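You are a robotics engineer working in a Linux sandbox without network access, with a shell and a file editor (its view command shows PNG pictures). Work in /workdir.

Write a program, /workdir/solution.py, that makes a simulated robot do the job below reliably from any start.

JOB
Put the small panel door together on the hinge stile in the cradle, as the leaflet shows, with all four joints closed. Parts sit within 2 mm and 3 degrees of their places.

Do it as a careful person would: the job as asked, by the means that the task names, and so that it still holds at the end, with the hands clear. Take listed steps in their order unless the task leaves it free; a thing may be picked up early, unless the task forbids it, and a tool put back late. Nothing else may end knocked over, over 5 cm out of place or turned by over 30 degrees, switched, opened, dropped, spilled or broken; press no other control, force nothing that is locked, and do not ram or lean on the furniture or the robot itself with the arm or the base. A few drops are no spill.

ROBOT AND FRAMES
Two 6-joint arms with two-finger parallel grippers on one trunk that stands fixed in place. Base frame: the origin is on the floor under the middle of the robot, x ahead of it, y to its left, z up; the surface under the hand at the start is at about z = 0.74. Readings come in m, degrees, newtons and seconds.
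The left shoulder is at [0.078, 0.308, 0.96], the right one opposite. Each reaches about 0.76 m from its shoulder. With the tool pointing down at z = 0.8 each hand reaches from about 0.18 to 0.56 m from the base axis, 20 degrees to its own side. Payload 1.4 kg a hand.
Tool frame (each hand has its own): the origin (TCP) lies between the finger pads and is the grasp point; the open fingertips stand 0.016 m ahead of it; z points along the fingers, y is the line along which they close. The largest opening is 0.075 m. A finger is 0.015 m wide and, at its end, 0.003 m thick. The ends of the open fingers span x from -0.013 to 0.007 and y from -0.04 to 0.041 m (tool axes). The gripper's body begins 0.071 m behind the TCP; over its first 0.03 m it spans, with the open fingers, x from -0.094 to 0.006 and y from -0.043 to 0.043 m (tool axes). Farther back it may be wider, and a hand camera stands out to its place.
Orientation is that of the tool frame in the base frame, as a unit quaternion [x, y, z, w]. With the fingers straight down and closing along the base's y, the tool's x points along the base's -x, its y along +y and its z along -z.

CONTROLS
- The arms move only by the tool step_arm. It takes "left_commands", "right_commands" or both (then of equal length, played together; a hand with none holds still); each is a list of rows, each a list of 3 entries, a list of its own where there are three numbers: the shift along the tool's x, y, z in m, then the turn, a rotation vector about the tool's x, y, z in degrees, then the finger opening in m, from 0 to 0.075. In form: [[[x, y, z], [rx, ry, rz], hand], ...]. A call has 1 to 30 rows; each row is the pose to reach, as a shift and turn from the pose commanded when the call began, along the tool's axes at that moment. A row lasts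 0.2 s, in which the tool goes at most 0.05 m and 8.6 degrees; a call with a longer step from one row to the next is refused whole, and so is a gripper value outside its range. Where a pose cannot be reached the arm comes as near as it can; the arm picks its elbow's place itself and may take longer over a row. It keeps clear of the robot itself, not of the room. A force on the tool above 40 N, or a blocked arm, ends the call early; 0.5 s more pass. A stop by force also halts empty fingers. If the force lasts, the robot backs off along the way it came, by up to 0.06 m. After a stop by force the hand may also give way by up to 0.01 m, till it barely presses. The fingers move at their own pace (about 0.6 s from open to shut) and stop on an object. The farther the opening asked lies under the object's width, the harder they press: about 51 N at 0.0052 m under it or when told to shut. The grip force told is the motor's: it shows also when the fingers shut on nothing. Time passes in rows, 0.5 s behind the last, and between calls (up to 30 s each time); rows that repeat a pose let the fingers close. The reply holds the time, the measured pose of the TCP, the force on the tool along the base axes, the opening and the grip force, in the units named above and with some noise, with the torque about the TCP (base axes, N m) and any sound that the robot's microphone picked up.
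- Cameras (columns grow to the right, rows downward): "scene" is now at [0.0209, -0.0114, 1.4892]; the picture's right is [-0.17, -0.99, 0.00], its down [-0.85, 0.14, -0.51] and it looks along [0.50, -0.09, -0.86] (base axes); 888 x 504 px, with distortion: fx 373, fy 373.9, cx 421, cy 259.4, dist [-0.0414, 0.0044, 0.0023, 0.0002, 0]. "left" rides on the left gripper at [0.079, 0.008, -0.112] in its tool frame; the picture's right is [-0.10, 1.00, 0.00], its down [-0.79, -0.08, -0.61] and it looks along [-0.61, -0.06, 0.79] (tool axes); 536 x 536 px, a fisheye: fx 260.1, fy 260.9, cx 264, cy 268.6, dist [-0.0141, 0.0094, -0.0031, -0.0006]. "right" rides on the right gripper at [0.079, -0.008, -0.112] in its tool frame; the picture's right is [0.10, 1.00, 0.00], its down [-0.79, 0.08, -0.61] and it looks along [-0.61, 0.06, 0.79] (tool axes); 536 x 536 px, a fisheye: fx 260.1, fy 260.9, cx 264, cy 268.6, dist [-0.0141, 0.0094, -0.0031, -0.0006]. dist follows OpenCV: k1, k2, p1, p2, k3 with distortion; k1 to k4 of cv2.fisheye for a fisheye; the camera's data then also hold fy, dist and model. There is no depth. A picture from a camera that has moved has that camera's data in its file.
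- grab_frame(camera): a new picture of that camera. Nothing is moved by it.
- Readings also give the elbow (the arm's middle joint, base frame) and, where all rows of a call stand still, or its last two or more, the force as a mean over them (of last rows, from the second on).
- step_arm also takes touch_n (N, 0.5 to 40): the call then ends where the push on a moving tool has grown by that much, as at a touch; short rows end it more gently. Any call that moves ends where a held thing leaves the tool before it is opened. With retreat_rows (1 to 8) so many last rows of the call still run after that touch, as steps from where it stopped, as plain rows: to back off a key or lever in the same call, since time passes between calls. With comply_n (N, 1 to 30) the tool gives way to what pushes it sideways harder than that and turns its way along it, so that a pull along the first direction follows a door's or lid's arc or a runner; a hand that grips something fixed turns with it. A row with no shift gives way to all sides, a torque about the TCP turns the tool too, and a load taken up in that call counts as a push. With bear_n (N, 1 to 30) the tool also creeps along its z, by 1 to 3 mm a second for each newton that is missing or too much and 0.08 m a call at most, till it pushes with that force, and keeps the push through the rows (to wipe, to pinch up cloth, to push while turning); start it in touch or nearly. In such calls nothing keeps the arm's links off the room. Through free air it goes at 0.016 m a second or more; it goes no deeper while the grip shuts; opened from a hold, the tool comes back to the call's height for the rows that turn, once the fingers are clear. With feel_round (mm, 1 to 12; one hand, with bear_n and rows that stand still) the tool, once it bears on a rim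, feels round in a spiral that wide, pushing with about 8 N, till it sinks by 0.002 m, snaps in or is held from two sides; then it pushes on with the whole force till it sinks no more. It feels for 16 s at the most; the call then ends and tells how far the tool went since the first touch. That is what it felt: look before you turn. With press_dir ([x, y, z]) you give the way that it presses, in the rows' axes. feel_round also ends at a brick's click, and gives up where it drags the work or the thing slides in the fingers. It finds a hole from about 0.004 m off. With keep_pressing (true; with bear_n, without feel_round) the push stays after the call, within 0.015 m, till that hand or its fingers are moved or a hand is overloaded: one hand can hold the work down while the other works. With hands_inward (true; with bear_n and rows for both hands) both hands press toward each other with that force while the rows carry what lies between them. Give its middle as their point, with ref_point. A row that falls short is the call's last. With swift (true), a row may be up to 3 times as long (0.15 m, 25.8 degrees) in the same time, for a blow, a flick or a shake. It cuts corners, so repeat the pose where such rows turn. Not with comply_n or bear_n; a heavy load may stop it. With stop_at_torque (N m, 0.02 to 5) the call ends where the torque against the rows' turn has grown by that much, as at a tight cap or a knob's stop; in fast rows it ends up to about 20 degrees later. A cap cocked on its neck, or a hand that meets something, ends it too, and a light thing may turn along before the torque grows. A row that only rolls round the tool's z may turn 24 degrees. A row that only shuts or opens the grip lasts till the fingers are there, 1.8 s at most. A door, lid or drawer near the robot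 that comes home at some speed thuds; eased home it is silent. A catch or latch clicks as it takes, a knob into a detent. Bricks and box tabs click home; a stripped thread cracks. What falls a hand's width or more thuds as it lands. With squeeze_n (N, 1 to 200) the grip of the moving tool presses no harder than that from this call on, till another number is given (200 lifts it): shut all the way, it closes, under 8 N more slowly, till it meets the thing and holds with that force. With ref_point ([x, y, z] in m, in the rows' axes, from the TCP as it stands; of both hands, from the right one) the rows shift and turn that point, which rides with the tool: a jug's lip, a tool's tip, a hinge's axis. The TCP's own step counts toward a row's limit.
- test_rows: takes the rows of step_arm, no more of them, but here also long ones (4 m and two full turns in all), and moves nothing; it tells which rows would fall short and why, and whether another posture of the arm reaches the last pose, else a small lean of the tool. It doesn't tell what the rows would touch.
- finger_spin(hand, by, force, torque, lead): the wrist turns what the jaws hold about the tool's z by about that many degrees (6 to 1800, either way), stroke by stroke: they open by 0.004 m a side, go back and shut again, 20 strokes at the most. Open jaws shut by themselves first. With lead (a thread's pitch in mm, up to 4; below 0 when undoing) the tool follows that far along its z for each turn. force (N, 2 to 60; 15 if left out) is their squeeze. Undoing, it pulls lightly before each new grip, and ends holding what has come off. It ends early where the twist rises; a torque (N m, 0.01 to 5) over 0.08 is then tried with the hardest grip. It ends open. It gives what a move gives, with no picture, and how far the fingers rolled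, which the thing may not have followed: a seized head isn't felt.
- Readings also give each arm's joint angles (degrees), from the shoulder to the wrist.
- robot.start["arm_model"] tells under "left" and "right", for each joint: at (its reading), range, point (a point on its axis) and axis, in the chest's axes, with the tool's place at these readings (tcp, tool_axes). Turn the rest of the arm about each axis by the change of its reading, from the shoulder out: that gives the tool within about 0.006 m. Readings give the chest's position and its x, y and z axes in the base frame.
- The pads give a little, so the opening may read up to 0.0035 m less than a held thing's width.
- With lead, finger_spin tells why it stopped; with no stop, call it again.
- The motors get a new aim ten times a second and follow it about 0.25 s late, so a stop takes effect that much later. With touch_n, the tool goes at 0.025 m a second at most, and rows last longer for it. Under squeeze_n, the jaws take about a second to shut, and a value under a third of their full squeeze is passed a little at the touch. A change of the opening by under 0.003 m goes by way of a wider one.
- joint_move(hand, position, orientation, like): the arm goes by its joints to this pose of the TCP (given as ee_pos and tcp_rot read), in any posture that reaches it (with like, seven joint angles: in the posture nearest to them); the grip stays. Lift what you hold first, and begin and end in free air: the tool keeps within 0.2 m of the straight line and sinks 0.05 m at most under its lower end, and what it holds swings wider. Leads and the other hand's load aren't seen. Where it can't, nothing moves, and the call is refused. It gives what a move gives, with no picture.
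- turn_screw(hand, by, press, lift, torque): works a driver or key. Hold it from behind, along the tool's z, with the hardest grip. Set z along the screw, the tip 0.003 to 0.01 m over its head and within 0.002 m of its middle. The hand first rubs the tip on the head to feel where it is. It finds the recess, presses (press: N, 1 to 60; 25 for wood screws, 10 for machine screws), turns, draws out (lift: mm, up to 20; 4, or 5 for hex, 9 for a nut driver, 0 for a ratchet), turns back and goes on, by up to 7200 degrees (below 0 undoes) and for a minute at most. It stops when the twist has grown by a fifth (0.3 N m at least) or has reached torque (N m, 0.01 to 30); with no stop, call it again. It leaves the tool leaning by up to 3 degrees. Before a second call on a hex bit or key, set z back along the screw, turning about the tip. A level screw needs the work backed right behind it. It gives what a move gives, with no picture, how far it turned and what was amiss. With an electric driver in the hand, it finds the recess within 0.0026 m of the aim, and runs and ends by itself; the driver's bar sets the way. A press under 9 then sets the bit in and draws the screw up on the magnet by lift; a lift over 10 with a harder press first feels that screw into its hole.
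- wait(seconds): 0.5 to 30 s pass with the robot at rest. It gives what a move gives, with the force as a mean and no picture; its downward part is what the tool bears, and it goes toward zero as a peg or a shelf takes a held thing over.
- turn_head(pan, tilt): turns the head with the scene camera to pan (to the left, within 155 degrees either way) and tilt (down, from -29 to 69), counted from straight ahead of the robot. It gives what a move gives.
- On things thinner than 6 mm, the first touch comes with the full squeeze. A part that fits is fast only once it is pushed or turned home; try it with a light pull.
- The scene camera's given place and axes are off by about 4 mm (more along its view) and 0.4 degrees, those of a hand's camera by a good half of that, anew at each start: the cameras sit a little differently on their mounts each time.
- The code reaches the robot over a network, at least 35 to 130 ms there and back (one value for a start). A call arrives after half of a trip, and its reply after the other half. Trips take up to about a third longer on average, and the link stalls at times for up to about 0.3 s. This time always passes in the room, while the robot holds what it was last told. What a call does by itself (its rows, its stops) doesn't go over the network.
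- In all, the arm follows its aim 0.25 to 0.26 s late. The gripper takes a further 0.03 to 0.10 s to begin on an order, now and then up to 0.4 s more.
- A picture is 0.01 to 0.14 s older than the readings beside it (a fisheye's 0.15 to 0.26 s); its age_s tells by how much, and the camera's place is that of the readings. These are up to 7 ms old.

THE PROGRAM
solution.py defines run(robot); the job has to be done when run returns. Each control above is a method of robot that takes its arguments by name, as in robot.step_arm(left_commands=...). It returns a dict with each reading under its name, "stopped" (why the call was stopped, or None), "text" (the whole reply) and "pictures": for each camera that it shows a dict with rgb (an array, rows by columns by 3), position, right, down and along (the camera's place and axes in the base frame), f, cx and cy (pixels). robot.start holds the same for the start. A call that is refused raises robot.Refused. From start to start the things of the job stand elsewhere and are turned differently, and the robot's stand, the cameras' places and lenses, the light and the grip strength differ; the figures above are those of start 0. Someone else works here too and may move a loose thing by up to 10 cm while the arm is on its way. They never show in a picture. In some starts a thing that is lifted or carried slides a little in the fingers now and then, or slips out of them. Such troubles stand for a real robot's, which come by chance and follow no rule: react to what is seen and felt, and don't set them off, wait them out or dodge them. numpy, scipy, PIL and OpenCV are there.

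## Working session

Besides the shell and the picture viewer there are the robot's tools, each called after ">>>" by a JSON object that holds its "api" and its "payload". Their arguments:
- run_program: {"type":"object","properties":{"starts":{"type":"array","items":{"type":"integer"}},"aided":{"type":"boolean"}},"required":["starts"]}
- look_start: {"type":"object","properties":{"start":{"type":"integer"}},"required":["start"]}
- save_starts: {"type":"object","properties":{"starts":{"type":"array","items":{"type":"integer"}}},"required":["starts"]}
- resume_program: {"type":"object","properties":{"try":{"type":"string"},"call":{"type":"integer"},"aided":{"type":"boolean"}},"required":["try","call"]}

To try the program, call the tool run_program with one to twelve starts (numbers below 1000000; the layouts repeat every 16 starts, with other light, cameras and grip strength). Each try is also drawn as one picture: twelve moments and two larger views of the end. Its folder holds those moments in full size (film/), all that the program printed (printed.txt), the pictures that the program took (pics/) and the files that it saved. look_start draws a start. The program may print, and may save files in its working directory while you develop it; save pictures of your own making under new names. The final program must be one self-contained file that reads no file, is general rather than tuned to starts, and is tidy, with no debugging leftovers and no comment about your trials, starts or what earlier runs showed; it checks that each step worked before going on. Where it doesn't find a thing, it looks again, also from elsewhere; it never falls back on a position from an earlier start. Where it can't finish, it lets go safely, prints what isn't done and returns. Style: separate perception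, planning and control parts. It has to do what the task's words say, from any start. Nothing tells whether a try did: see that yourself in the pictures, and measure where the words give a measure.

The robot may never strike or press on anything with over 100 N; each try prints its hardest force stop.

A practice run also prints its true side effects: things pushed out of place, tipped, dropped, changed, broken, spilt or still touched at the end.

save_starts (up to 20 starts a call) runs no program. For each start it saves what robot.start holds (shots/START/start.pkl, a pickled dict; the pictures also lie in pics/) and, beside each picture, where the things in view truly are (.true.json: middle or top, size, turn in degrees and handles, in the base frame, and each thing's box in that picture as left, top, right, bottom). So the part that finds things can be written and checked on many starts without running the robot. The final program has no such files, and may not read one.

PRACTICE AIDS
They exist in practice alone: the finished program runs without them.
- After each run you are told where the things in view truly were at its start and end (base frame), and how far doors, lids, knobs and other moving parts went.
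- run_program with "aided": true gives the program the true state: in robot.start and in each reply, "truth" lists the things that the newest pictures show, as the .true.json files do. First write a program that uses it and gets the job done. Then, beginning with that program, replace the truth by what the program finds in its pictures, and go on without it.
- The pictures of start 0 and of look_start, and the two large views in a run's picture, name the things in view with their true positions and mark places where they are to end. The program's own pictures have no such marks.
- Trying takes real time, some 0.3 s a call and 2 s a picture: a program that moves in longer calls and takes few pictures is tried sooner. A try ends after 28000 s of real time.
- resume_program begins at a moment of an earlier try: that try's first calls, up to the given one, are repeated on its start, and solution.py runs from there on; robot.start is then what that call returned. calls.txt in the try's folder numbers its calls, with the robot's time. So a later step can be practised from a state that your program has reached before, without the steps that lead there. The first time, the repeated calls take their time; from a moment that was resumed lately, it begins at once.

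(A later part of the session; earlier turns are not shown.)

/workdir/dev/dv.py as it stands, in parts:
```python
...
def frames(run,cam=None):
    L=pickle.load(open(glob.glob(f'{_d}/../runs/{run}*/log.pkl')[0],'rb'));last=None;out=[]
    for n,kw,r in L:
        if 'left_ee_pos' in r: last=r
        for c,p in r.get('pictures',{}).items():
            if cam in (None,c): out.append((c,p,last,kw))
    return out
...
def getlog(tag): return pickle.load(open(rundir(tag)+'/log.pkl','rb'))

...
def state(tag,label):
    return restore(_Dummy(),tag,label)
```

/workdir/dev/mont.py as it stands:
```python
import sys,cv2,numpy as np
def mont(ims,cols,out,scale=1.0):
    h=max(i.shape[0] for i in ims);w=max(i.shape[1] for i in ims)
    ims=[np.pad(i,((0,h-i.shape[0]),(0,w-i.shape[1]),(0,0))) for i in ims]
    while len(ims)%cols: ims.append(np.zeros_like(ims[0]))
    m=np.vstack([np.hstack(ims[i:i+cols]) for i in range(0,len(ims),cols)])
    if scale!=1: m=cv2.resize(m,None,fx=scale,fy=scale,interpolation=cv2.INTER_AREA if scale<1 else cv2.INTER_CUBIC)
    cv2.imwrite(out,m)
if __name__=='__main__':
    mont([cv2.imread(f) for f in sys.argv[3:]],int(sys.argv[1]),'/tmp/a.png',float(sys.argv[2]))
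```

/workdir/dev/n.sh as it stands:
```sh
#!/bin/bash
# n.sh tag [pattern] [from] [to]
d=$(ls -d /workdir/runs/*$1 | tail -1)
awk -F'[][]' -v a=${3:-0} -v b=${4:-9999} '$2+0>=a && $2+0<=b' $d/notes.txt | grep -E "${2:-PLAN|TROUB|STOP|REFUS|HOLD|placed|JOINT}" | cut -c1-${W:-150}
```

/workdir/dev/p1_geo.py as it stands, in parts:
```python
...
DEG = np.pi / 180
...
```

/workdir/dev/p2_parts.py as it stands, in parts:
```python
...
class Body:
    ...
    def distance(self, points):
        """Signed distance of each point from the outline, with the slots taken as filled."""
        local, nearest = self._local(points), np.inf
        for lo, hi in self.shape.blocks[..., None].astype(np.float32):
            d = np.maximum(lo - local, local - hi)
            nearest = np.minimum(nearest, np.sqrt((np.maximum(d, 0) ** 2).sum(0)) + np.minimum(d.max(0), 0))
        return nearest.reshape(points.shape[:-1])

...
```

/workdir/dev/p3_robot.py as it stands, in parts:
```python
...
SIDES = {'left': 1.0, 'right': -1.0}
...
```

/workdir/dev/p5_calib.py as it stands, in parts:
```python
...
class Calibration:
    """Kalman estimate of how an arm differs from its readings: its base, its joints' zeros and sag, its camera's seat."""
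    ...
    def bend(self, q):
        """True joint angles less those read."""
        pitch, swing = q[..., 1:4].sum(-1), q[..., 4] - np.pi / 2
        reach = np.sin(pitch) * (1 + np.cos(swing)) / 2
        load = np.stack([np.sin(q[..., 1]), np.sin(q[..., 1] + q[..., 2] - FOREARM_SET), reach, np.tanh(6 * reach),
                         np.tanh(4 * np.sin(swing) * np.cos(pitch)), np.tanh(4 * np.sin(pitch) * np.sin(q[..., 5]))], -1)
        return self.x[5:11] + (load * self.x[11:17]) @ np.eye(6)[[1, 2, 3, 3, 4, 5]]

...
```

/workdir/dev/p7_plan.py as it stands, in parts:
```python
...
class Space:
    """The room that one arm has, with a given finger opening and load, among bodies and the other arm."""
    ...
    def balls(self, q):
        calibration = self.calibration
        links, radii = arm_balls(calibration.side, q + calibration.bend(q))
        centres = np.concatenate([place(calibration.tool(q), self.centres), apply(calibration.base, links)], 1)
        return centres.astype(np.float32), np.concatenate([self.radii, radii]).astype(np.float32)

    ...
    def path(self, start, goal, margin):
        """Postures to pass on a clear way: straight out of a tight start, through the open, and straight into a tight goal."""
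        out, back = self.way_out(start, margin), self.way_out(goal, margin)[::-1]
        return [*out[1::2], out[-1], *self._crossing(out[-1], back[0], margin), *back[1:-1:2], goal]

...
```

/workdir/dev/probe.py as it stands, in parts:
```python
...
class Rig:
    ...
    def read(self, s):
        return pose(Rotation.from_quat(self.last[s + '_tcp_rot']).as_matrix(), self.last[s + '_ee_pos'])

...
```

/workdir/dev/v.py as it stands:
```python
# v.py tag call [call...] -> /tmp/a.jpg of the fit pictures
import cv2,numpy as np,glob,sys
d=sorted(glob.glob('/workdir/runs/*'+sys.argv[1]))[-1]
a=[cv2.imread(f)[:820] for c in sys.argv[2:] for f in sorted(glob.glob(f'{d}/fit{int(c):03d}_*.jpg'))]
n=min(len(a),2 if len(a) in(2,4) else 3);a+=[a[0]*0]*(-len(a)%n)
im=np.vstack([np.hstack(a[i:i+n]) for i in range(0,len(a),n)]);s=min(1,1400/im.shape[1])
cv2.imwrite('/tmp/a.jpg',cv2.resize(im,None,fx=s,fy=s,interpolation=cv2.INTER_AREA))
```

```bash
cd /workdir/dev; python - <<'E'
from dv import *
L=getlog('019_start64')
for i in [79,80,81,82,83,84,228,229,230,248,251]:
    n,k,r=L[i]
    print(i,n,list(k)[:2], r.get('text','')[:900].replace('\n',' | ') if i in(81,82,230) else '', r.get('right_joint angles'),r.get('left_joint angles'))
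E
python v.py 019_start64 250 253
```

```text
79 step_arm ['left_commands']  [-55.0, -12.2, 0.0, 115.0, 72.2, 89.8, 0.2] [63.7, 75.0, 0.0, 39.3, -23.5, 153.6, -4.3]
80 step_arm ['right_commands']  [47.0, 22.6, 0.0, 89.3, 53.6, 138.2, 85.3] [63.6, 75.0, 0.0, 39.3, -23.5, 153.6, -4.3]
81 step_arm ['right_commands'] time: 250.0 | left_ee_pos: [0.4908, -0.2314, 0.9362] | left_tcp_rot: [0.032, 0.709, 0.031, 0.704] | left_ft_force: [-0.4, 1.3, -0.3] | left_moment: [0.0, 0.0, 0.01] | left_grip_width: 0.0443 | left_grip_force: 50.5 | left_joint angles: [63.7, 75.0, 0.0, 39.3, -23.5, 153.6, -4.3] | left_elbow: [0.1829, 0.0523, 1.0279] | right_ee_pos: [0.4109, -0.0531, 0.9498] | right_tcp_rot: [0.338, 0.838, -0.069, 0.422] | right_ft_force: [0.4, -1.0, -0.2] | right_moment: [0.01, 0.02, 0.05] | right_grip_width: 0.0751 | right_grip_force: 0.0 | right_joint angles: [48.3, 23.4, 0.0, 89.8, 54.3, 139.6, 86.5] | right_elbow: [0.1431, -0.208, 1.2025] | right hand out of reach, approached as far as the arm can: row 1 (row 1: the arm would meet the other arm; short by 0.017 m and 3.0 degrees) | right joints allow a turn about the tool's z of: [0.0, -60.0] | chest position: [-0.0001, -0.0002, 0.9599] | chest axes: [[1.0, 0.0, 0.0], [0.0, 1.0, 0.0], [0.0 [48.3, 23.4, 0.0, 89.8, 54.3, 139.6, 86.5] [63.7, 75.0, 0.0, 39.3, -23.5, 153.6, -4.3]
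82 step_arm ['right_commands'] time: 253.0 | left_ee_pos: [0.4908, -0.2314, 0.9363] | left_tcp_rot: [0.031, 0.709, 0.03, 0.704] | left_ft_force: [-0.9, 0.0, 0.3] | left_moment: [-0.05, -0.04, 0.04] | left_grip_width: 0.0443 | left_grip_force: 51.3 | left_joint angles: [63.7, 75.0, 0.0, 39.2, -23.5, 153.6, -4.3] | left_elbow: [0.1829, 0.0523, 1.0279] | right_ee_pos: [0.4109, -0.0553, 0.9446] | right_tcp_rot: [0.336, 0.837, -0.075, 0.425] | right_ft_force: [-0.5, 0.4, -0.1] | right_moment: [0.03, 0.01, -0.01] | right_grip_width: 0.0751 | right_grip_force: 0.0 | right_joint angles: [48.3, 23.8, 0.0, 90.6, 53.7, 140.1, 86.5] | right_elbow: [0.1448, -0.2065, 1.2001] | right joints allow a turn about the tool's z of: [0.0, -60.0] | chest position: [-0.0001, -0.0002, 0.9599] | chest axes: [[1.0, 0.0, 0.0], [0.0, 1.0, 0.0], [0.0, 0.0, 1.0]] | head pan, tilt: [-0.1, 56.0] [48.3, 23.8, 0.0, 90.6, 53.7, 140.1, 86.5] [63.7, 75.0, 0.0, 39.2, -23.5, 153.6, -4.3]
83 joint_move ['hand', 'position']  [48.3, 23.8, 0.0, 90.6, 53.7, 140.1, 86.5] [63.7, 75.0, 0.0, 39.5, -23.3, 153.6, -4.3]
84 step_arm ['left_commands']  [48.3, 23.8, 0.0, 90.6, 53.7, 140.1, 86.5] [63.6, 75.3, 0.0, 38.7, -23.2, 153.4, -4.5]
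228 step_arm ['right_commands']  [5.2, 37.8, 0.0, 46.0, 83.9, 37.0, -79.5] [-55.2, -11.7, 0.0, 115.0, 71.5, 90.2, -0.2]
229 step_arm ['right_commands']  [5.2, 39.0, 0.0, 43.7, 83.8, 36.5, -79.9] [-55.2, -11.7, 0.0, 115.0, 71.5, 90.2, -0.2]
230 step_arm ['right_commands'] time: 613.0 | left_ee_pos: [0.1716, 0.4619, 0.9777] | left_tcp_rot: [-0.461, 0.886, 0.023, 0.039] | left_ft_force: [-0.2, -0.2, 0.0] | left_moment: [0.01, -0.04, 0.04] | left_grip_width: 0.0732 | left_grip_force: 0.1 | left_joint angles: [-55.2, -11.7, 0.0, 115.0, 71.5, 90.2, -0.2] | left_elbow: [0.0407, 0.2698, 1.2189] | right_ee_pos: [0.5051, -0.1491, 1.0466] | right_tcp_rot: [0.631, -0.624, -0.305, -0.345] | right_ft_force: [0.6, -0.8, 0.4] | right_moment: [-0.01, -0.06, 0.01] | right_grip_width: 0.0052 | right_grip_force: 50.5 | right_joint angles: [5.4, 38.7, 0.0, 45.3, 84.0, 36.1, -79.2] | right_elbow: [0.2436, -0.2847, 1.1671] | right joints allow a turn about the tool's z of: [10.0, -30.0] | chest position: [-0.0001, -0.0002, 0.9599] | chest axes: [[1.0, 0.0, 0.0], [0.0, 1.0, 0.0], [0.0, 0.0, 1.0]] | head pan, tilt: [-0.1, 56.0] [5.4, 38.7, 0.0, 45.3, 84.0, 36.1, -79.2] [-55.2, -11.7, 0.0, 115.0, 71.5, 90.2, -0.2]
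248 step_arm ['right_commands']  [3.9, 37.6, 0.0, 48.2, 84.4, 31.5, -81.3] [48.1, 19.3, 0.0, 125.9, -53.9, 103.5, 19.9]
251 step_arm ['right_commands']  [3.9, 36.9, 0.0, 53.3, 83.3, 31.4, -81.5] [48.1, 19.3, 0.0, 125.9, -53.9, 103.5, 19.9]
```

View /tmp/a.jpg

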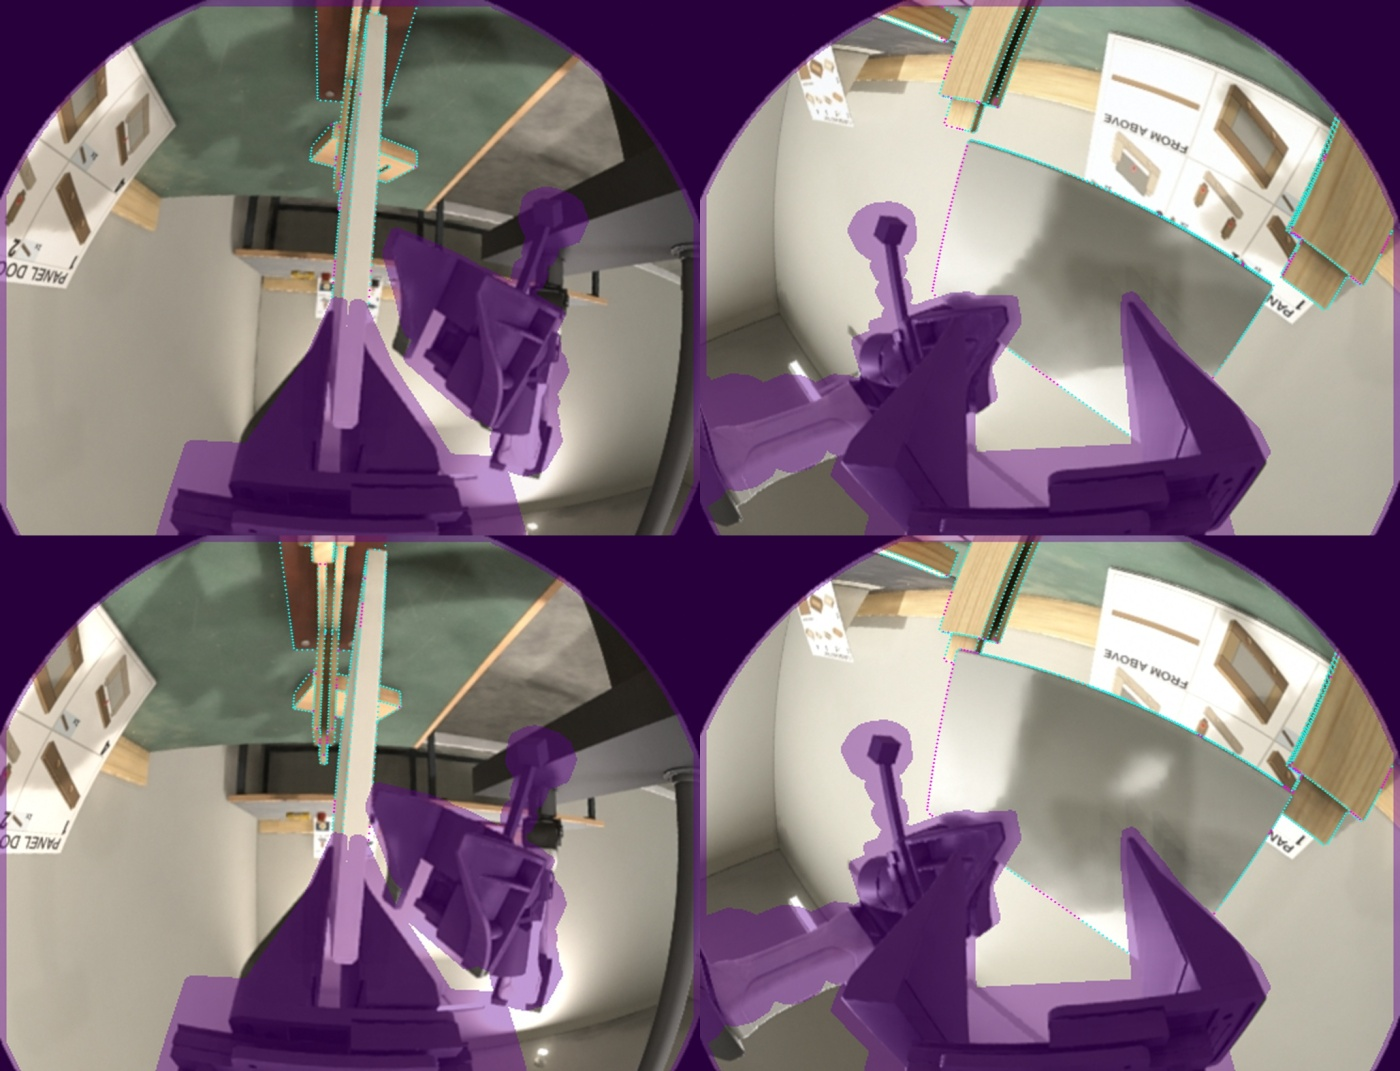

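```bash
cd /workdir/dev; cat p5_calib.py; python - <<'E'
from dv import *
job=state('019_start64','hover_pl')
a=job.arms['right'];print(a.q/DEG,a.calibration.bend(a.q)/DEG)
L=getlog('019_start64')
print([ (j['range']) for j in L[0][2]['arm_model']['right']['joints']] if 'joints' in L[0][2]['arm_model']['right'] else L[0][2]['arm_model']['right'])
r=L[81][2]
q={s:np.delete(r[s+'_joint angles'],2)*DEG for s in SIDES}
for name,cal in (('true',{s:job.arms[s].calibration for s in SIDES}),('read',{s:Calibration(s) for s in SIDES})):
    B={s:Space(cal[s],None,[],r[s+'_grip_width']).balls(q[s][None]) for s in SIDES}
    d=np.linalg.norm(B['left'][0][0][:,None]-B['right'][0][0][None],axis=-1)-B['left'][1][:,None]-B['right'][1]
    i,j=np.unravel_index(d.argmin(),d.shape);print(name,d.min(),i,j,d.shape,B['left'][0][0][i],B['right'][0][0][j])
E
grep -l "would meet" ../runs/*/calls.txt | head; python - <<'E'
import sys;sys.path.insert(0,'/workdir/dev')
from dv import *
import re
for d in sorted(glob.glob('/workdir/runs/01[3-9]*')):
    try:L=pickle.load(open(d+'/log.pkl','rb'))
    except: continue
    for i,(n,k,r) in enumerate(L):
        t=r.get('text','')
        for m in re.findall(r'(\w+ hand out of reach.*)',t): print(d[-11:],i,m[:200].replace('hand out of reach, approached as far as the arm can',''))
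E
```

```text
# ======================================================================================================
# Perception: where the hands truly are
# ======================================================================================================

class Calibration:
    """Kalman estimate of how an arm differs from its readings: its base, its joints' zeros and sag, its camera's seat."""

    SIGMA = np.concatenate([np.full(3, 9 * MM), np.full(2, 0.9 * DEG), np.array([1, 1.2, 1.2, 2.5, 2.2, 2.2]) * DEG,
                            np.array([.5, .5, .5, .5, .4, .4]) * DEG, np.full(3, 1.6 * MM), np.full(3, 0.25 * DEG)])
    PLAY = np.array([0.3, 0.15, 0.15, 0.3, 0.35, 0.35]) * DEG

    def __init__(self, side):
        self.side, self.P, self.postures = side, np.diag(self.SIGMA ** 2), []
        self.local = np.eye(4)
        self._set(np.zeros(len(self.SIGMA)))

    def _set(self, x):
        self.x = x
        foot = np.array([.06, .3 * SIDES[self.side], .9])
        self.base = self.local @ shifted(turned(np.eye(4), [x[3], x[4], 0], foot), x[:3])
        self.mount = nudged(camera_mount(self.side), x[17:23])

    def bend(self, q):
        """True joint angles less those read."""
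        pitch, swing = q[..., 1:4].sum(-1), q[..., 4] - np.pi / 2
        reach = np.sin(pitch) * (1 + np.cos(swing)) / 2
        load = np.stack([np.sin(q[..., 1]), np.sin(q[..., 1] + q[..., 2] - FOREARM_SET), reach, np.tanh(6 * reach),
                         np.tanh(4 * np.sin(swing) * np.cos(pitch)), np.tanh(4 * np.sin(pitch) * np.sin(q[..., 5]))], -1)
        return self.x[5:11] + (load * self.x[11:17]) @ np.eye(6)[[1, 2, 3, 3, 4, 5]]

    def tool(self, q):
        return self.base @ forward(self.side, q + self.bend(q))

    def camera(self, q):
        return self.tool(q) @ self.mount

    def joints(self, T):
        """Readings at which the tool truly has the pose, or each of a stack of poses."""
        q = joints(self.side, inv(self.base) @ T)
        return q - self.bend(q - self.bend(q))

    def _sensitivity(self, q):
        x, here, columns = self.x, self.camera(q), []
        for step in np.eye(len(x)) * 1e-5:
            self._set(x + step)
            columns.append(difference(self.camera(q), here) / 1e-5)
        self._set(x)
        return np.array(columns).T

    def doubt(self, q):
        """Covariance of the camera's predicted pose."""
        H, J = self._sensitivity(q), jacobian(self.side, q, self.camera(q)[:3, 3])
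        return H @ self.P @ H.T + (J * self.PLAY ** 2) @ J.T + spread(1.0, 0.12)

    def correct(self, q=None, T=None):
        """Makes the camera's pose at q come out as T, for moves near q; with no arguments, undoes that."""
        self.local = np.eye(4) if q is None else T @ inv(self.camera(q)) @ self.local
        self._set(self.x)

    def learn(self, q, T, cov):
        """Takes in a camera pose that was fitted with doubt(q) as its prior, once for each posture."""
        self.correct()
        if all(np.abs(q - seen).max() > 8 * DEG for seen in self.postures):
            self.postures.append(q)
            prior = self.doubt(q)
            gain = self.P @ self._sensitivity(q).T @ np.linalg.inv(prior)
            self._set(self.x + gain @ difference(T, self.camera(q)))
            self.P = self.P - gain @ (prior - cov) @ gain.T
        self.correct(q, T)


[  3.94  37.85  47.75  84.81  31.48 -81.52] [-0.16  0.34 -1.01  4.34  1.73 -0.54]
{'at': [9.9, 16.38, 0.0, 84.89, 78.38, 89.56, 9.88], 'range': [[-148.0, 173.0], [-88.0, 118.0], [0.0, 0.0], [2.0, 175.0], [-88.0, 88.0], [2.0, 178.0], [-118.0, 118.0]], 'point': [[0.06, -0.3, -0.0409], [0.0797, -0.2965, 0.0], [0.0797, -0.2965, 0.0], [0.153, -0.2837, 0.2533], [0.4013, -0.2404, 0.2642], [0.4406, -0.2336, 0.1905], [0.4019, -0.2401, 0.1549]], 'axis': [[0.0, 0.0, 1.0], [-0.1719, 0.9851, 0.0], [0.0, 0.0, 0.0], [-0.1719, 0.9851, 0.0], [-0.1719, 0.9851, 0.0], [-0.9851, -0.1718, -0.0061], [0.0047, 0.0086, -1.0]], 'slides': [False, False, False, False, False, False, False], 'tcp': [0.3585, -0.239, 0.0237], 'tool_axes': [[-1.0, -0.0003, -0.0047], [-0.0003, 1.0, 0.0086], [0.0047, 0.0086, -1.0]]}
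true 0.035826474 54 50 (60, 60) [0.22 0.01 1.01] [0.31 0.03 0.95]
read 0.032332063 54 50 (60, 60) [ 0.21 -0.    1.02] [0.29 0.03 0.96]
019_start64 81 right : row 1 (row 1: the arm would meet the other arm; short by 0.017 m and 3.0 degrees)
019_start74 225 right : row 4 (row 4: the arm would meet the robot's body; short by 0.009 m and 1.0 degrees)
019_start74 227 right : row 1 (row 1: the arm would meet the robot's body; short by 0.015 m and 8.0 degrees)
```

```bash
cd /workdir/dev; python - <<'E'
import re,glob,numpy as np
np.set_printoptions(precision=1,suppress=True,linewidth=170)
B=[];rows=[]
for d in sorted(glob.glob('/workdir/runs/01[5-9]*')):
    try: lines=open(d+'/notes.txt').read().split('\n')
    except: continue
    b=[np.array(l.split('bias [')[1].rstrip(']').split(),float) for l in lines if 'bias [' in l]
    if b: print(d[-11:],np.abs(b).max(0),end=' | ')
    st=None;out=[]
    for l in lines:
        if ' station ' in l: st=l.split('station')[1].strip()
        elif 'placed' in l or 'TROUB' in l: st=None
        elif ' feet ' in l and st:
            f=np.array(l.split('feet [')[1].split(']')[0].split(),float).reshape(2,3)
            if np.abs(f[:,:2]).max()>4 : out.append(f"{l[:5]}{st}:{f[np.abs(f[:,:2]).max(1).argmax()]}")
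    print(' '.join(out)[:330])
E
W=200 ./n.sh 019_start74 . 205 235 | grep -v -E "look|confirms"
```

```text
015_start29 [0.3 6.7 7.2 9.7 6.2 1.7] | [205][112. 120.]:[ -4.3  -0.2 119.3]
015_start34 [0.5 4.6 7.6 6.4 8.9 2.4] | 
016_start48 [ 0.4  4.3 12.5  8.4  1.   1.1] | 
016_start49 [1.3 6.3 6.  8.1 2.5 2.7] | 
016_start50 [0.3 5.2 0.8 7.7 0.9 1.8] | 
016_start51 [0.5 1.1 6.2 4.1 1.  0.3] | [167][17. 17.]:[-4.1  0.9 22.1]
016_start52 [ 1.3  7.9 12.5 11.7  9.5  5.3] | [324][131. 131.]:[  0.6   6.1 136.8] [342][120. 112.]:[ -0.2   4.5 118.8] [346][120. 112.]:[  0.9   5.4 118.9] [383][131. 131.]:[ -0.7   5.4 135.7] [387][131. 131.]:[  0.3   4.1 135.2] [391][131. 131.]:[  1.2   4.9 134.8] [395][131. 131.]:[  2.1   4.5 134.9] [399][131. 131.]:[ -1.3   5.6 132.8] [402][126. 122.]:[  1.9   4.1 127.
016_start53 [0.8 1.2 4.  2.5 1.1 1. ] | 
016_start54 [0.9 4.8 3.2 4.7 2.  2.7] | 
016_start55 [ 1.2  3.3 10.8  8.   4.9  2.3] | 
017_start56 [ 3.4  6.9 18.2 18.8  4.2  2.5] | 
017_start57 [ 1.5  4.5 26.   8.1  8.7  3.1] | [223][122. 126.]:[  0.3   4.5 125. ]
017_start58 [0.7 7.3 9.3 8.7 8.5 1.9] | 
017_start59 [ 0.7 13.   9.8 12.6  9.5  3.8] | 
017_start60 [ 1.5  5.6 10.8 14.3  9.5  4.3] | 
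017_start62 [ 1.1  9.8 16.5 13.8  6.9  3.1] | [285][17. 24.]:[-5.9 -0.3 23.6] [289][17. 24.]:[-7.1 -0.5 21.1] [293][17. 24.]:[-6.2 -0.  20.7] [306][0. 0.]:[-14.4  -1.7   9.4] [310][0. 0.]:[-15.7  -1.7   8.1] [314][0. 0.]:[-15.3  -2.3   7.9] [321][0. 0.]:[-13.8  -1.4   8.2] [325][0. 0.]:[-15.   -1.7   7.1] [329][0. 0.]:[-14.   -1.1   7.2] [336][0. 0.]:[-12.2   0.2   8. ] [34
017_start63 [1.2 3.2 6.7 3.7 2.5 0.7] | 
018_start57 [0.2 2.6 9.9 5.4 2.1 0.6] | 
019_start63 [ 2.1  5.1  3.8 10.1  5.9  3.4] | 
019_start64 [ 1.4  8.  12.7 30.6  8.8  1.7] | [253][131. 131.]:[  1.6 -17.4 127.5] [256][122. 126.]:[  1.9 -16.3 124.3] [259][112. 120.]:[  2.6 -16.9 112.6] [262][108. 110.]:[  0.5 -18.  108.5] [265][60. 60.]:[  1.1 -15.8  58.8] [268][13. 13.]:[  1.3 -16.1  15.3] [271][12. 12.]:[  0.7 -18.7  13. ]
019_start65 [ 1.2  4.6 10.6  7.3  7.7  7.1] | [271][26. 31.]:[ 4.1  0.  23.4]
019_start67 [ 0.9  5.9 14.1  5.  10.2  1.5] | 
019_start68 [ 1.1  5.6  4.2 13.2  9.8  6.3] | [331][120. 112.]:[  2.2   7.7 118.9] [335][120. 112.]:[  0.6   4.9 113.1] [338][110. 108.]:[  3.8   5.8 118.6] [342][110. 108.]:[  2.6   5.9 118.6] [346][110. 108.]:[  2.    6.4 118.1] [353][110. 108.]:[  0.6   6.8 118.3] [357][110. 108.]:[  4.4   6.1 118.2] [361][110. 108.]:[  5.5   1.6 109.4] [368][110. 108.]:[  8.5   2.9 111.
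019_start70 [ 1.4  9.6 11.8 12.5  7.7  2.8] | [274][122. 126.]:[  6.4   1.4 115.6]
019_start71 [0.9 4.5 7.8 7.3 9.4 5. ] | 
019_start72 [ 0.7  4.6 12.   8.9  2.3  5.1] | 
019_start74 [ 1.3 20.1 20.5  8.   8.7  4.3] | 
[205]     feet [-0.6  0.5  2.7 -0.6  0.5  2.7] tilt [ 0.2  0.1 -0.1] F [1.4 0.9 3.5] est-true [-0.2  0.8  2.7] tilt 179
[208]   settle [-0.6  2.6  4.4 -7.6  3.   4.2] 4.4mm 0.51 bias [-0.  -3.4 -1.8  3.  -3.   0. ]
[210] placed [ 0.5 -0.1  0.3  0.5 -0.1  0.3] est-true [ 1.1 -0.1  0.3] tilt 180
[214] stock panel rest:1.00 panel:1.00 stile:1.00 rail rest:1.00 rail 1:1.00 rail 2:1.00
[214] groove rail 1 6.0 true 1.0
[214] PLAN rail 1 -0.5 take r w45/73 at[  0 -13  -3] tilt23; fit r x0.1 z[ 0  9 -4] short 0
[220] TROUBLE the rail 1 is not where it was
[226] stock panel rest:0.81 panel:1.00 stile:0.56 rail rest:1.00 rail 1:1.00 rail 2:1.00
[226] discover stile None
[234]   settle [-295.2 -146.9   64.3   16.5   -7.9  188.3] 141.5mm 47.74 bias [ 0.   0.2 -0.8 -1.5  0.3  0.9]
[234] TROUBLE the right arm is held back
```

```bash
cd /workdir/dev; W=230 ./n.sh 019_start74 . 214 262 | grep -v -E "^\S+   confirms"; python - <<'E'
from dv import *
L=getlog('019_start74')
for i in range(214,240):
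    n,k,r=L[i]
    print(i,n,list(k)[:1],len(k.get('right_commands',[])), r.get('right_joint angles'), r.get('right_ee_pos'))
E
```

```text
[214] stock panel rest:1.00 panel:1.00 stile:1.00 rail rest:1.00 rail 1:1.00 rail 2:1.00
[214] groove rail 1 6.0 true 1.0
[214] PLAN rail 1 -0.5 take r w45/73 at[  0 -13  -3] tilt23; fit r x0.1 z[ 0  9 -4] short 0
[220] look ['r'] ['[-0.9  1.8  0.1  0.1 -0.7  0.1]'] ce:0.67/501 pt:0.57/15 pl:0.54/16 se:0.74/14 rt:0.75/6 r1:0.00/144 r2:0.42/21
[220] TROUBLE the rail 1 is not where it was
[226] stock panel rest:0.81 panel:1.00 stile:0.56 rail rest:1.00 rail 1:1.00 rail 2:1.00
[226] discover stile None
[231] look ['l'] ['[-1.2 -0.3 -0.7  0.  -0.5  0.1]'] ce:0.59/347 pt:0.52/15 pl:0.37/20 r1:0.00/107 r2:0.48/30 se:0.68/34
[234]   settle [-295.2 -146.9   64.3   16.5   -7.9  188.3] 141.5mm 47.74 bias [ 0.   0.2 -0.8 -1.5  0.3  0.9]
[234] TROUBLE the right arm is held back
[240] stock panel rest:1.00 panel:1.00 rail rest:1.00 rail 1:0.00 rail 2:1.00 stile:1.00
[240] discover rail 1 ([0.93, 0.63, 74.0, 1.64], array([ 344.3, -115.8,  749.4]), array([ 0., 10., -0.]))
[243] look ['l'] ['[ 0.2  0.1  1.1  0.2  0.2 -0. ]'] ce:0.46/152 pt:0.57/33 pl:0.44/42 se:0.48/24 r1:0.37/280
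[247] look ['r'] ['[-0.3 -1.2 -0.3  0.1 -0.  -0.3]'] ce:0.37/175 pt:0.76/13 pl:0.39/55 rt:0.51/32 r2:0.59/94 r1:0.69/129
[247] groove rail 1 2.0 true 1.0
[247] PLAN rail 1 -0.5 take r w45/73 at[  0 -13  -3] tilt22; fit r x0.1 z[ 0  9 -4] short 0
[252] look ['r'] ['[-0.8  2.1  0.4 -0.  -0.1  0.3]'] ce:0.63/406 pt:0.60/29 pl:0.63/27 se:0.68/38 r1:0.65/144
[255] look ['r'] ['[0.7 1.3 0.6 0.  0.2 0.2]'] ce:0.56/306 pt:0.63/29 pl:0.62/31 se:0.69/32 r1:0.64/135
[258] look ['r'] ['[1.1 0.9 1.  0.1 0.3 0.2]'] ce:0.53/170 pt:0.55/23 pl:0.60/29 se:0.73/27 r1:0.61/131
[258] before close [-0.6 -0.7 -0.5 -0.1  0.1  0.2]
[259] width 0.0439
[261] look ['r'] ['[-0.4  0.7  0.1 -0.  -0.2  0.1]'] ce:0.66/396 pt:0.63/33 pl:0.63/34 se:0.65/42 r1:0.61/83
[261] in hand [-1.1 -0.6 -0.6 -0.5 -0.2  0.1] est-true [-0.7 -1.7  0.2] tilt 90
214 grab_frame ['camera'] 0 None None
215 step_arm ['right_commands'] 3 [-55.1, -11.5, 0.0, 114.4, 71.6, 90.0, -0.1] [0.1735, -0.4631, 0.9789]
216 step_arm ['right_commands'] 30 [59.7, 35.5, 0.0, 100.4, 44.8, 111.7, -82.7] [0.3392, -0.0242, 0.8285]
217 step_arm ['right_commands'] 2 [56.6, 39.4, 0.0, 100.2, 41.0, 112.3, -84.0] [0.3584, -0.0356, 0.8052]
218 step_arm ['right_commands'] 12 [56.4, 39.8, 0.0, 100.4, 41.2, 112.5, -84.2] [0.3584, -0.0396, 0.8024]
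219 step_arm ['right_commands'] 12 [56.6, 39.8, 0.0, 100.4, 40.8, 112.7, -84.4] [0.3588, -0.0373, 0.8027]
220 grab_frame ['camera'] 0 None None
221 joint_move ['hand'] 0 [56.5, 39.8, 0.0, 100.4, 40.8, 112.8, -84.4] [0.3595, -0.0379, 0.8027]
222 step_arm ['left_commands'] 0 [56.5, 39.8, 0.0, 100.4, 40.8, 112.8, -84.4] [0.3595, -0.0379, 0.8027]
223 joint_move ['hand'] 0 [56.5, 39.8, 0.0, 100.4, 40.8, 112.8, -84.4] [0.3595, -0.0379, 0.8027]
224 step_arm ['right_commands'] 6 [56.5, 39.9, 0.0, 100.3, 40.7, 112.7, -84.7] [0.3594, -0.037, 0.802]
225 step_arm ['right_commands'] 29 [64.4, 24.7, 0.0, 113.5, 40.5, 108.6, -72.2] [0.2859, -0.0428, 0.8385]
226 grab_frame ['camera'] 0 None None
227 step_arm ['right_commands'] 30 [64.4, 24.7, 0.0, 113.6, 40.5, 108.6, -72.2] [0.2858, -0.0429, 0.8385]
228 step_arm ['right_commands'] 19 [-4.8, 6.8, 0.0, 96.7, 67.6, 97.2, 1.9] [0.3549, -0.3443, 0.9801]
229 step_arm ['left_commands'] 0 [-4.8, 6.8, 0.0, 96.7, 67.6, 97.2, 1.9] [0.3547, -0.3444, 0.98]
230 step_arm ['left_commands'] 0 [-4.8, 6.8, 0.0, 96.7, 67.6, 97.2, 1.9] [0.3546, -0.3444, 0.98]
231 grab_frame ['camera'] 0 None None
232 step_arm ['left_commands'] 0 [-4.8, 6.8, 0.0, 96.8, 67.6, 97.2, 1.9] [0.3542, -0.3445, 0.98]
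233 step_arm ['right_commands'] 14 [48.7, 6.5, 0.0, 121.2, 38.1, 83.9, 29.8] [0.2295, -0.0472, 0.8807]
234 step_arm ['right_commands'] 12 [49.1, 6.0, 0.0, 121.2, 38.5, 83.7, 30.0] [0.2266, -0.0467, 0.883]
235 joint_move ['hand'] 0 [49.1, 6.0, 0.0, 121.2, 38.5, 83.7, 30.0] [0.2266, -0.0467, 0.883]
236 step_arm ['left_commands'] 0 [49.1, 6.0, 0.0, 121.2, 38.5, 83.7, 30.0] [0.2265, -0.0468, 0.883]
237 joint_move ['hand'] 0 [49.1, 6.1, 0.0, 121.2, 38.5, 83.7, 30.0] [0.2265, -0.0468, 0.8829]
238 step_arm ['right_commands'] 6 [49.1, 5.9, 0.0, 121.6, 38.0, 83.8, 29.9] [0.2266, -0.047, 0.8821]
239 step_arm ['right_commands'] 17 [-54.9, -11.4, 0.0, 115.1, 71.6, 89.7, 0.4] [0.1737, -0.4596, 0.9757]
```

```bash
cd /workdir/dev; W=200 ./n.sh 019_start68 . 300 420 | grep -E "feet|station|jiggled|TROUB|PLAN|HOLD|watcher|placed"; W=200 ./n.sh 019_start68
```

```text
[304] watcher [  22.9 -180.3   16.2] own [-1.  0.  0.]
[306]     feet [ -8.3  -2.5 176.9  -8.7  -3.3 164.7] tilt [-1.   3.5 -0.2] F [-0.4  0.1 -0.9] est-true [0.3 0.1 0.7] tilt 3
[310]     feet [ -2.4  -0.4 141.6  -2.6  -9.1 140.9] tilt [-0.7  0.2 -2.5] F [ 0.4 -0.5 -0.6] est-true [-2.2 -2.   2.2] tilt 0
[314]     feet [ -5.4  -1.7 145.9  -5.8   6.4 135.6] tilt [0.  2.9 2.3] F [-0.9  1.1 -1. ] est-true [-0.4  0.4  1.6] tilt 3
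[318]     feet [ -4.8   0.2 142.3  -5.1  -8.6 135.1] tilt [-0.6  2.1 -2.5] F [ 1.4 -0.7 -0.9] est-true [-2.7 -1.6  2.7] tilt 2
[322]     feet [ -2.3   2.4 142.5  -2.3   4.4 141. ] tilt [0.3 0.4 0.6] F [ 1.2  0.6 -1.4] est-true [-2.9  0.   0.8] tilt 1
[322]   station [131. 131.]
[325]     feet [ -0.5  -0.7 129.3  -0.5   0.5 129.1] tilt [0.1 0.1 0.4] F [ 0.3  0.4 -1.8] est-true [-2.4 -0.2  1.2] tilt 0
[325]   station [126. 122.]
[328]     feet [ -1.2   0.1 127.3  -1.2   0.7 124.5] tilt [0.  0.8 0.2] F [ 0.   0.1 -0.8] est-true [-2.3 -0.6  1.9] tilt 1
[328]   station [120. 112.]
[331]     feet [  2.3   3.5 124.    2.2   7.7 118.9] tilt [0.3 1.5 1.2] F [-0.3 -0.4 -2. ] est-true [-1.2  0.3  1.4] tilt 2
[332]   jiggled 0 [  0.6   0.7 121.3   0.6   2.6 118.1]
[335]     feet [  0.7   3.  119.    0.6   4.9 113.1] tilt [-0.1  1.7  0.6] F [ 0.9 -0.6 -1.1] est-true [-1.6  0.1  1. ] tilt 2
[335]   station [110. 108.]
[338]     feet [  3.8   3.8 118.    3.8   5.8 118.6] tilt [ 1.7 -0.2  0.6] F [-0.6  0.   0.9] est-true [-1.4 -0.   1.3] tilt 2
[339]   jiggled 0 [  1.6   1.1 116.1   1.6   2.2 118.5]
[342]     feet [  2.6   1.9 116.7   2.6   5.9 118.6] tilt [ 0.5 -0.5  1.1] F [ 1.1 -0.4 -1.5] est-true [-1.  -0.7  1.6] tilt 1
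[343]   jiggled 1 [  0.7   0.7 114.5   0.6   2.5 117.7]
[346]     feet [  2.    3.2 117.2   2.    6.4 118.1] tilt [ 1.2 -0.3  0.9] F [ 0.8 -0.5 -0.2] est-true [-1.3 -1.5  1.6] tilt 2
[349]     feet [  1.    0.8 120.4   1.   -1.1 121.4] tilt [-0.6 -0.3 -0.5] F [ 1.4 -0.3 -0.9] est-true [-2.3  0.5  0.9] tilt 1
[350]   jiggled 2 [  0.4   0.8 114.2   0.4   1.8 116.4]
[353]     feet [  0.7   2.9 116.1   0.6   6.8 118.3] tilt [ 1.4 -0.6  1.1] F [-1.  -0.1 -1.7] est-true [-2.   0.3  1.2] tilt 2
[354]   jiggled 3 [ -1.5  -0.3 111.4  -1.6   1.  114.1]
[357]     feet [  4.4   2.5 113.7   4.4   6.1 118.2] tilt [ 0.8 -1.3  1. ] F [-0.4  0.1 -1. ] est-true [-1.  -0.6  0.9] tilt 2
[358]   jiggled 4 [ -0.3  -1.5 106.6  -0.3  -0.3 109.9]
[361]     feet [  5.5   1.6 109.4   5.2   5.1 118.6] tilt [ 0.4 -2.6  1. ] F [ 2.2  0.3 -1.1] est-true [-1.5 -0.1  0.9] tilt 3
[364]     feet [  0.9  -0.9 115.4   0.6   2.2 126. ] tilt [-0.7 -3.   0.9] F [ 1.1  0.2 -1.2] est-true [-4.5  2.4  0.6] tilt 3
[365]   jiggled 5 [ -4.4  -0.6 101.8  -4.5  -0.5 106.8]
[368]     feet [  8.5   2.9 111.2   8.1   4.2 123.1] tilt [ 0.8 -3.4  0.4] F [-0.8 -0.1 -0.4] est-true [-1.4  0.7  1.1] tilt 4
[369]   jiggled 6 [ -1.2  -2.7  97.9  -1.5  -2.3 108.4]
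[372]     feet [  7.8   3.  107.6   7.5   6.4 118.5] tilt [ 0.1 -3.1  1. ] F [-0.6 -0.3 -0.5] est-true [-0.8  0.5  1. ] tilt 3
[373]   jiggled 7 [ -4.8  -2.5  96.2  -4.9   1.7 101.5]
[376]     feet [  9.7   4.9 105.5   9.    9.1 122.3] tilt [ 0.2 -4.8  1.2] F [-1.6  0.  -1.4] est-true [-0.9  1.8  1.7] tilt 5
[379]     feet [  1.9   2.  111.3   1.2   5.6 127.9] tilt [-0.2 -4.8  1. ] F [0.8 0.1 0. ] est-true [-1.6  1.   1.4] tilt 5
[380]   jiggled 8 [-6.8 -1.8 80.9 -7.2  9.2 83.8]
[380] TROUBLE the panel does not go in
[387] HOLDING panel True
[392] watcher [  22.9 -180.3   16.2] own [-1.  0.  0.]
[394]     feet [  0.1  -0.1 178.    0.    1.2 184.1] tilt [-0.4 -1.7  0.4] F [-2.4  0.  -0.8] est-true [-0.8  0.9 -0. ] tilt 2
[398]     feet [ -1.6  -2.  144.3  -1.6  -1.4 143.5] tilt [-0.7  0.2  0.2] F [-0.5 -0.2 -0.7] est-true [-0.4  0.1  0.9] tilt 1
[402]     feet [ -0.    1.5 146.   -0.    0.8 145.5] tilt [ 0.5  0.1 -0.2] F [ 1.6  0.  -1.2] est-true [-0.9  0.6  0.8] tilt 0
[406]     feet [ -0.4  -1.5 144.   -0.4  -1.3 143.6] tilt [-0.2  0.1  0. ] F [ 0.1 -0.6 -0.5] est-true [-0.3  0.8  1.8] tilt 0
[410]     feet [  0.3   0.5 143.7   0.3   0.  143.9] tilt [-0.  -0.1 -0.1] F [-1.7  0.1 -1.3] est-true [-0.8  0.3  1.8] tilt 0
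[410]   station [131. 131.]
[413]     feet [  0.6   0.3 132.2   0.6   0.1 133.5] tilt [-0.  -0.4 -0. ] F [ 0.1  0.1 -0.7] est-true [-0.9  0.2  0.8] tilt 1
[413]   station [126. 122.]
[416]     feet [ -1.6   2.6 127.2  -1.6   4.1 123.9] tilt [0.1 0.9 0.5] F [-0.3 -0.7 -0.7] est-true [-0.6  0.2  1.5] tilt 1
[416]   station [120. 112.]
[419]     feet [ -0.2  -0.2 122.1  -0.3  -0.3 114.6] tilt [ 0.   2.2 -0. ] F [-1.1 -0.5 -1.1] est-true [-0.9  0.7  1.3] tilt 2
[419]   station [110. 108.]
[41] PLAN rail 1 -4.4 drag r by [   0. -135.    0.] tilt 43 w0
[64] PLAN rail 1 -3.9 drag r by [-60. -60. -75.] tilt 43 w0.055
[86] PLAN rail 1 -3.4 drag r by [ 45.  90. -15.] tilt 39 w0.055
[103] PLAN rail 1 -3.3 drag r by [  0. -15. -15.] tilt 43 w0.055
[117] PLAN rail 2 -2.7 take l w45/56 at[  0 -10  -4] tilt30; lay [0.4 0.4]
[145] placed [1.4 0.2 0.1 1.4 0.2 0.1] est-true [ 0.6 -4.1  0.6] tilt 90
[147] PLAN rail 1 -2.5 take r w45/63 at[ 0 -9  6] tilt45; lay [ 0.4 -0. ]
[174] placed [0.6 0.8 0.4 0.6 0.8 0.4] est-true [ 0.4 -1.3  0.9] tilt 90
[176] PLAN rail 1 -0.5 take l w45/73 at[  0 -11   1] tilt7; fit l x-0.1 z[ 0 10 -1] short 0
[213] placed [0.8 0.1 0.3 0.8 0.1 0.3] est-true [ 1.4 -1.   0.3] tilt 180
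[216] PLAN rail 2 -0.4 take l w45/73 at[  0 -11 -16] tilt0; fit l x0.1 z[ 0 10  0] short 0
[275] placed [-0.2  0.4  0.3 -0.2  0.4  0.3] est-true [0.4 1.  0.3] tilt 0
[279] PLAN panel -2.2 take l w6/34 at[-86   0  54] tilt90; fit l x0.0 z[10  0  0] short 40
[380] TROUBLE the panel does not go in
[387] HOLDING panel True
[441] placed [ 0. -0.  0. -0. -0.  0.] est-true [ 1. -0.  1.] tilt 0
[441] TROUBLE the panel is not where it was put
[448] PLAN stile -0.9 take r w19/47 at[-29   0  18] tilt60; fit r x0.0 z[-9  0 -5] short 0
[507] placed [0.2 1.  0.9 0.2 0.1 0.7] est-true [1.2 0.5 1.3] tilt 180
[513] JOINTS [0.6 0.4] (np.float64(0.6639501076362162), np.int64(151)) est-true [1.5 0.4 1. ] tilt 180
```

```bash
cd /workdir/dev; python - <<'E'
from dv import *
L=getlog('019_start74')
print(L[225][2]['text'].split('\n')[-8:])
for q in ([64.4, 24.7, 113.5, 40.5, 108.6, -72.2],[56.6, 39.8, 100.4, 40.8, 112.7, -84.4]):
    q=np.array(q)*DEG;sp=Space(Calibration('right'),None,[],.073);c,r=sp.balls(q[None]);d=Space.TRUNK.distance(c[0])-r
    own=len(sp.radii)
    for i in np.argsort(d)[:6]: print(i-own,c[0][i],r[i],round(d[i]*1000))
    print()
E
python v.py 019_start74 220; grep -n "test_rows" e*.py probe.py | head
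```

```text
['right_grip_force: 0.1', 'right_joint angles: [64.4, 24.7, 0.0, 113.5, 40.5, 108.6, -72.2]', 'right_elbow: [0.1168, -0.1819, 1.198]', "right hand out of reach, approached as far as the arm can: row 4 (row 4: the arm would meet the robot's body; short by 0.009 m and 1.0 degrees)", "right joints allow a turn about the tool's z of: [200.0, 0.0]", 'chest position: [0.0001, 0.0, 0.96]', 'chest axes: [[1.0, 0.0, 0.0], [0.0, 1.0, 0.0], [0.0, 0.0, 1.0]]', 'head pan, tilt: [-0.1, 56.1]']
-18 [ 0.19 -0.    0.88] 0.015 43
-39 [ 0.2  -0.03  0.87] 0.012 54
-15 [ 0.2  -0.02  0.89] 0.015 59
-19 [0.21 0.02 0.89] 0.015 64
-8 [0.22 0.   0.93] 0.033 65
-7 [0.21 0.   0.96] 0.033 70

1 [ 0.16 -0.14  1.16] 0.06 94
2 [ 0.19 -0.1   1.13] 0.05 107
0 [ 0.12 -0.21  1.06] 0.05 111
-18 [0.26 0.   0.84] 0.015 113
-6 [0.28 0.03 0.94] 0.033 117
-7 [0.28 0.02 0.91] 0.033 121
```

```bash
cd /workdir/dev; python - <<'E'
import cv2,numpy as np
im=cv2.imread('/workdir/runs/019_start74/film.png');print(im.shape)
cv2.imwrite('/tmp/a.jpg',cv2.resize(im,None,fx=1400/im.shape[1],fy=1400/im.shape[1],interpolation=cv2.INTER_AREA))
E
```

```text
(1000, 1280, 3)
```

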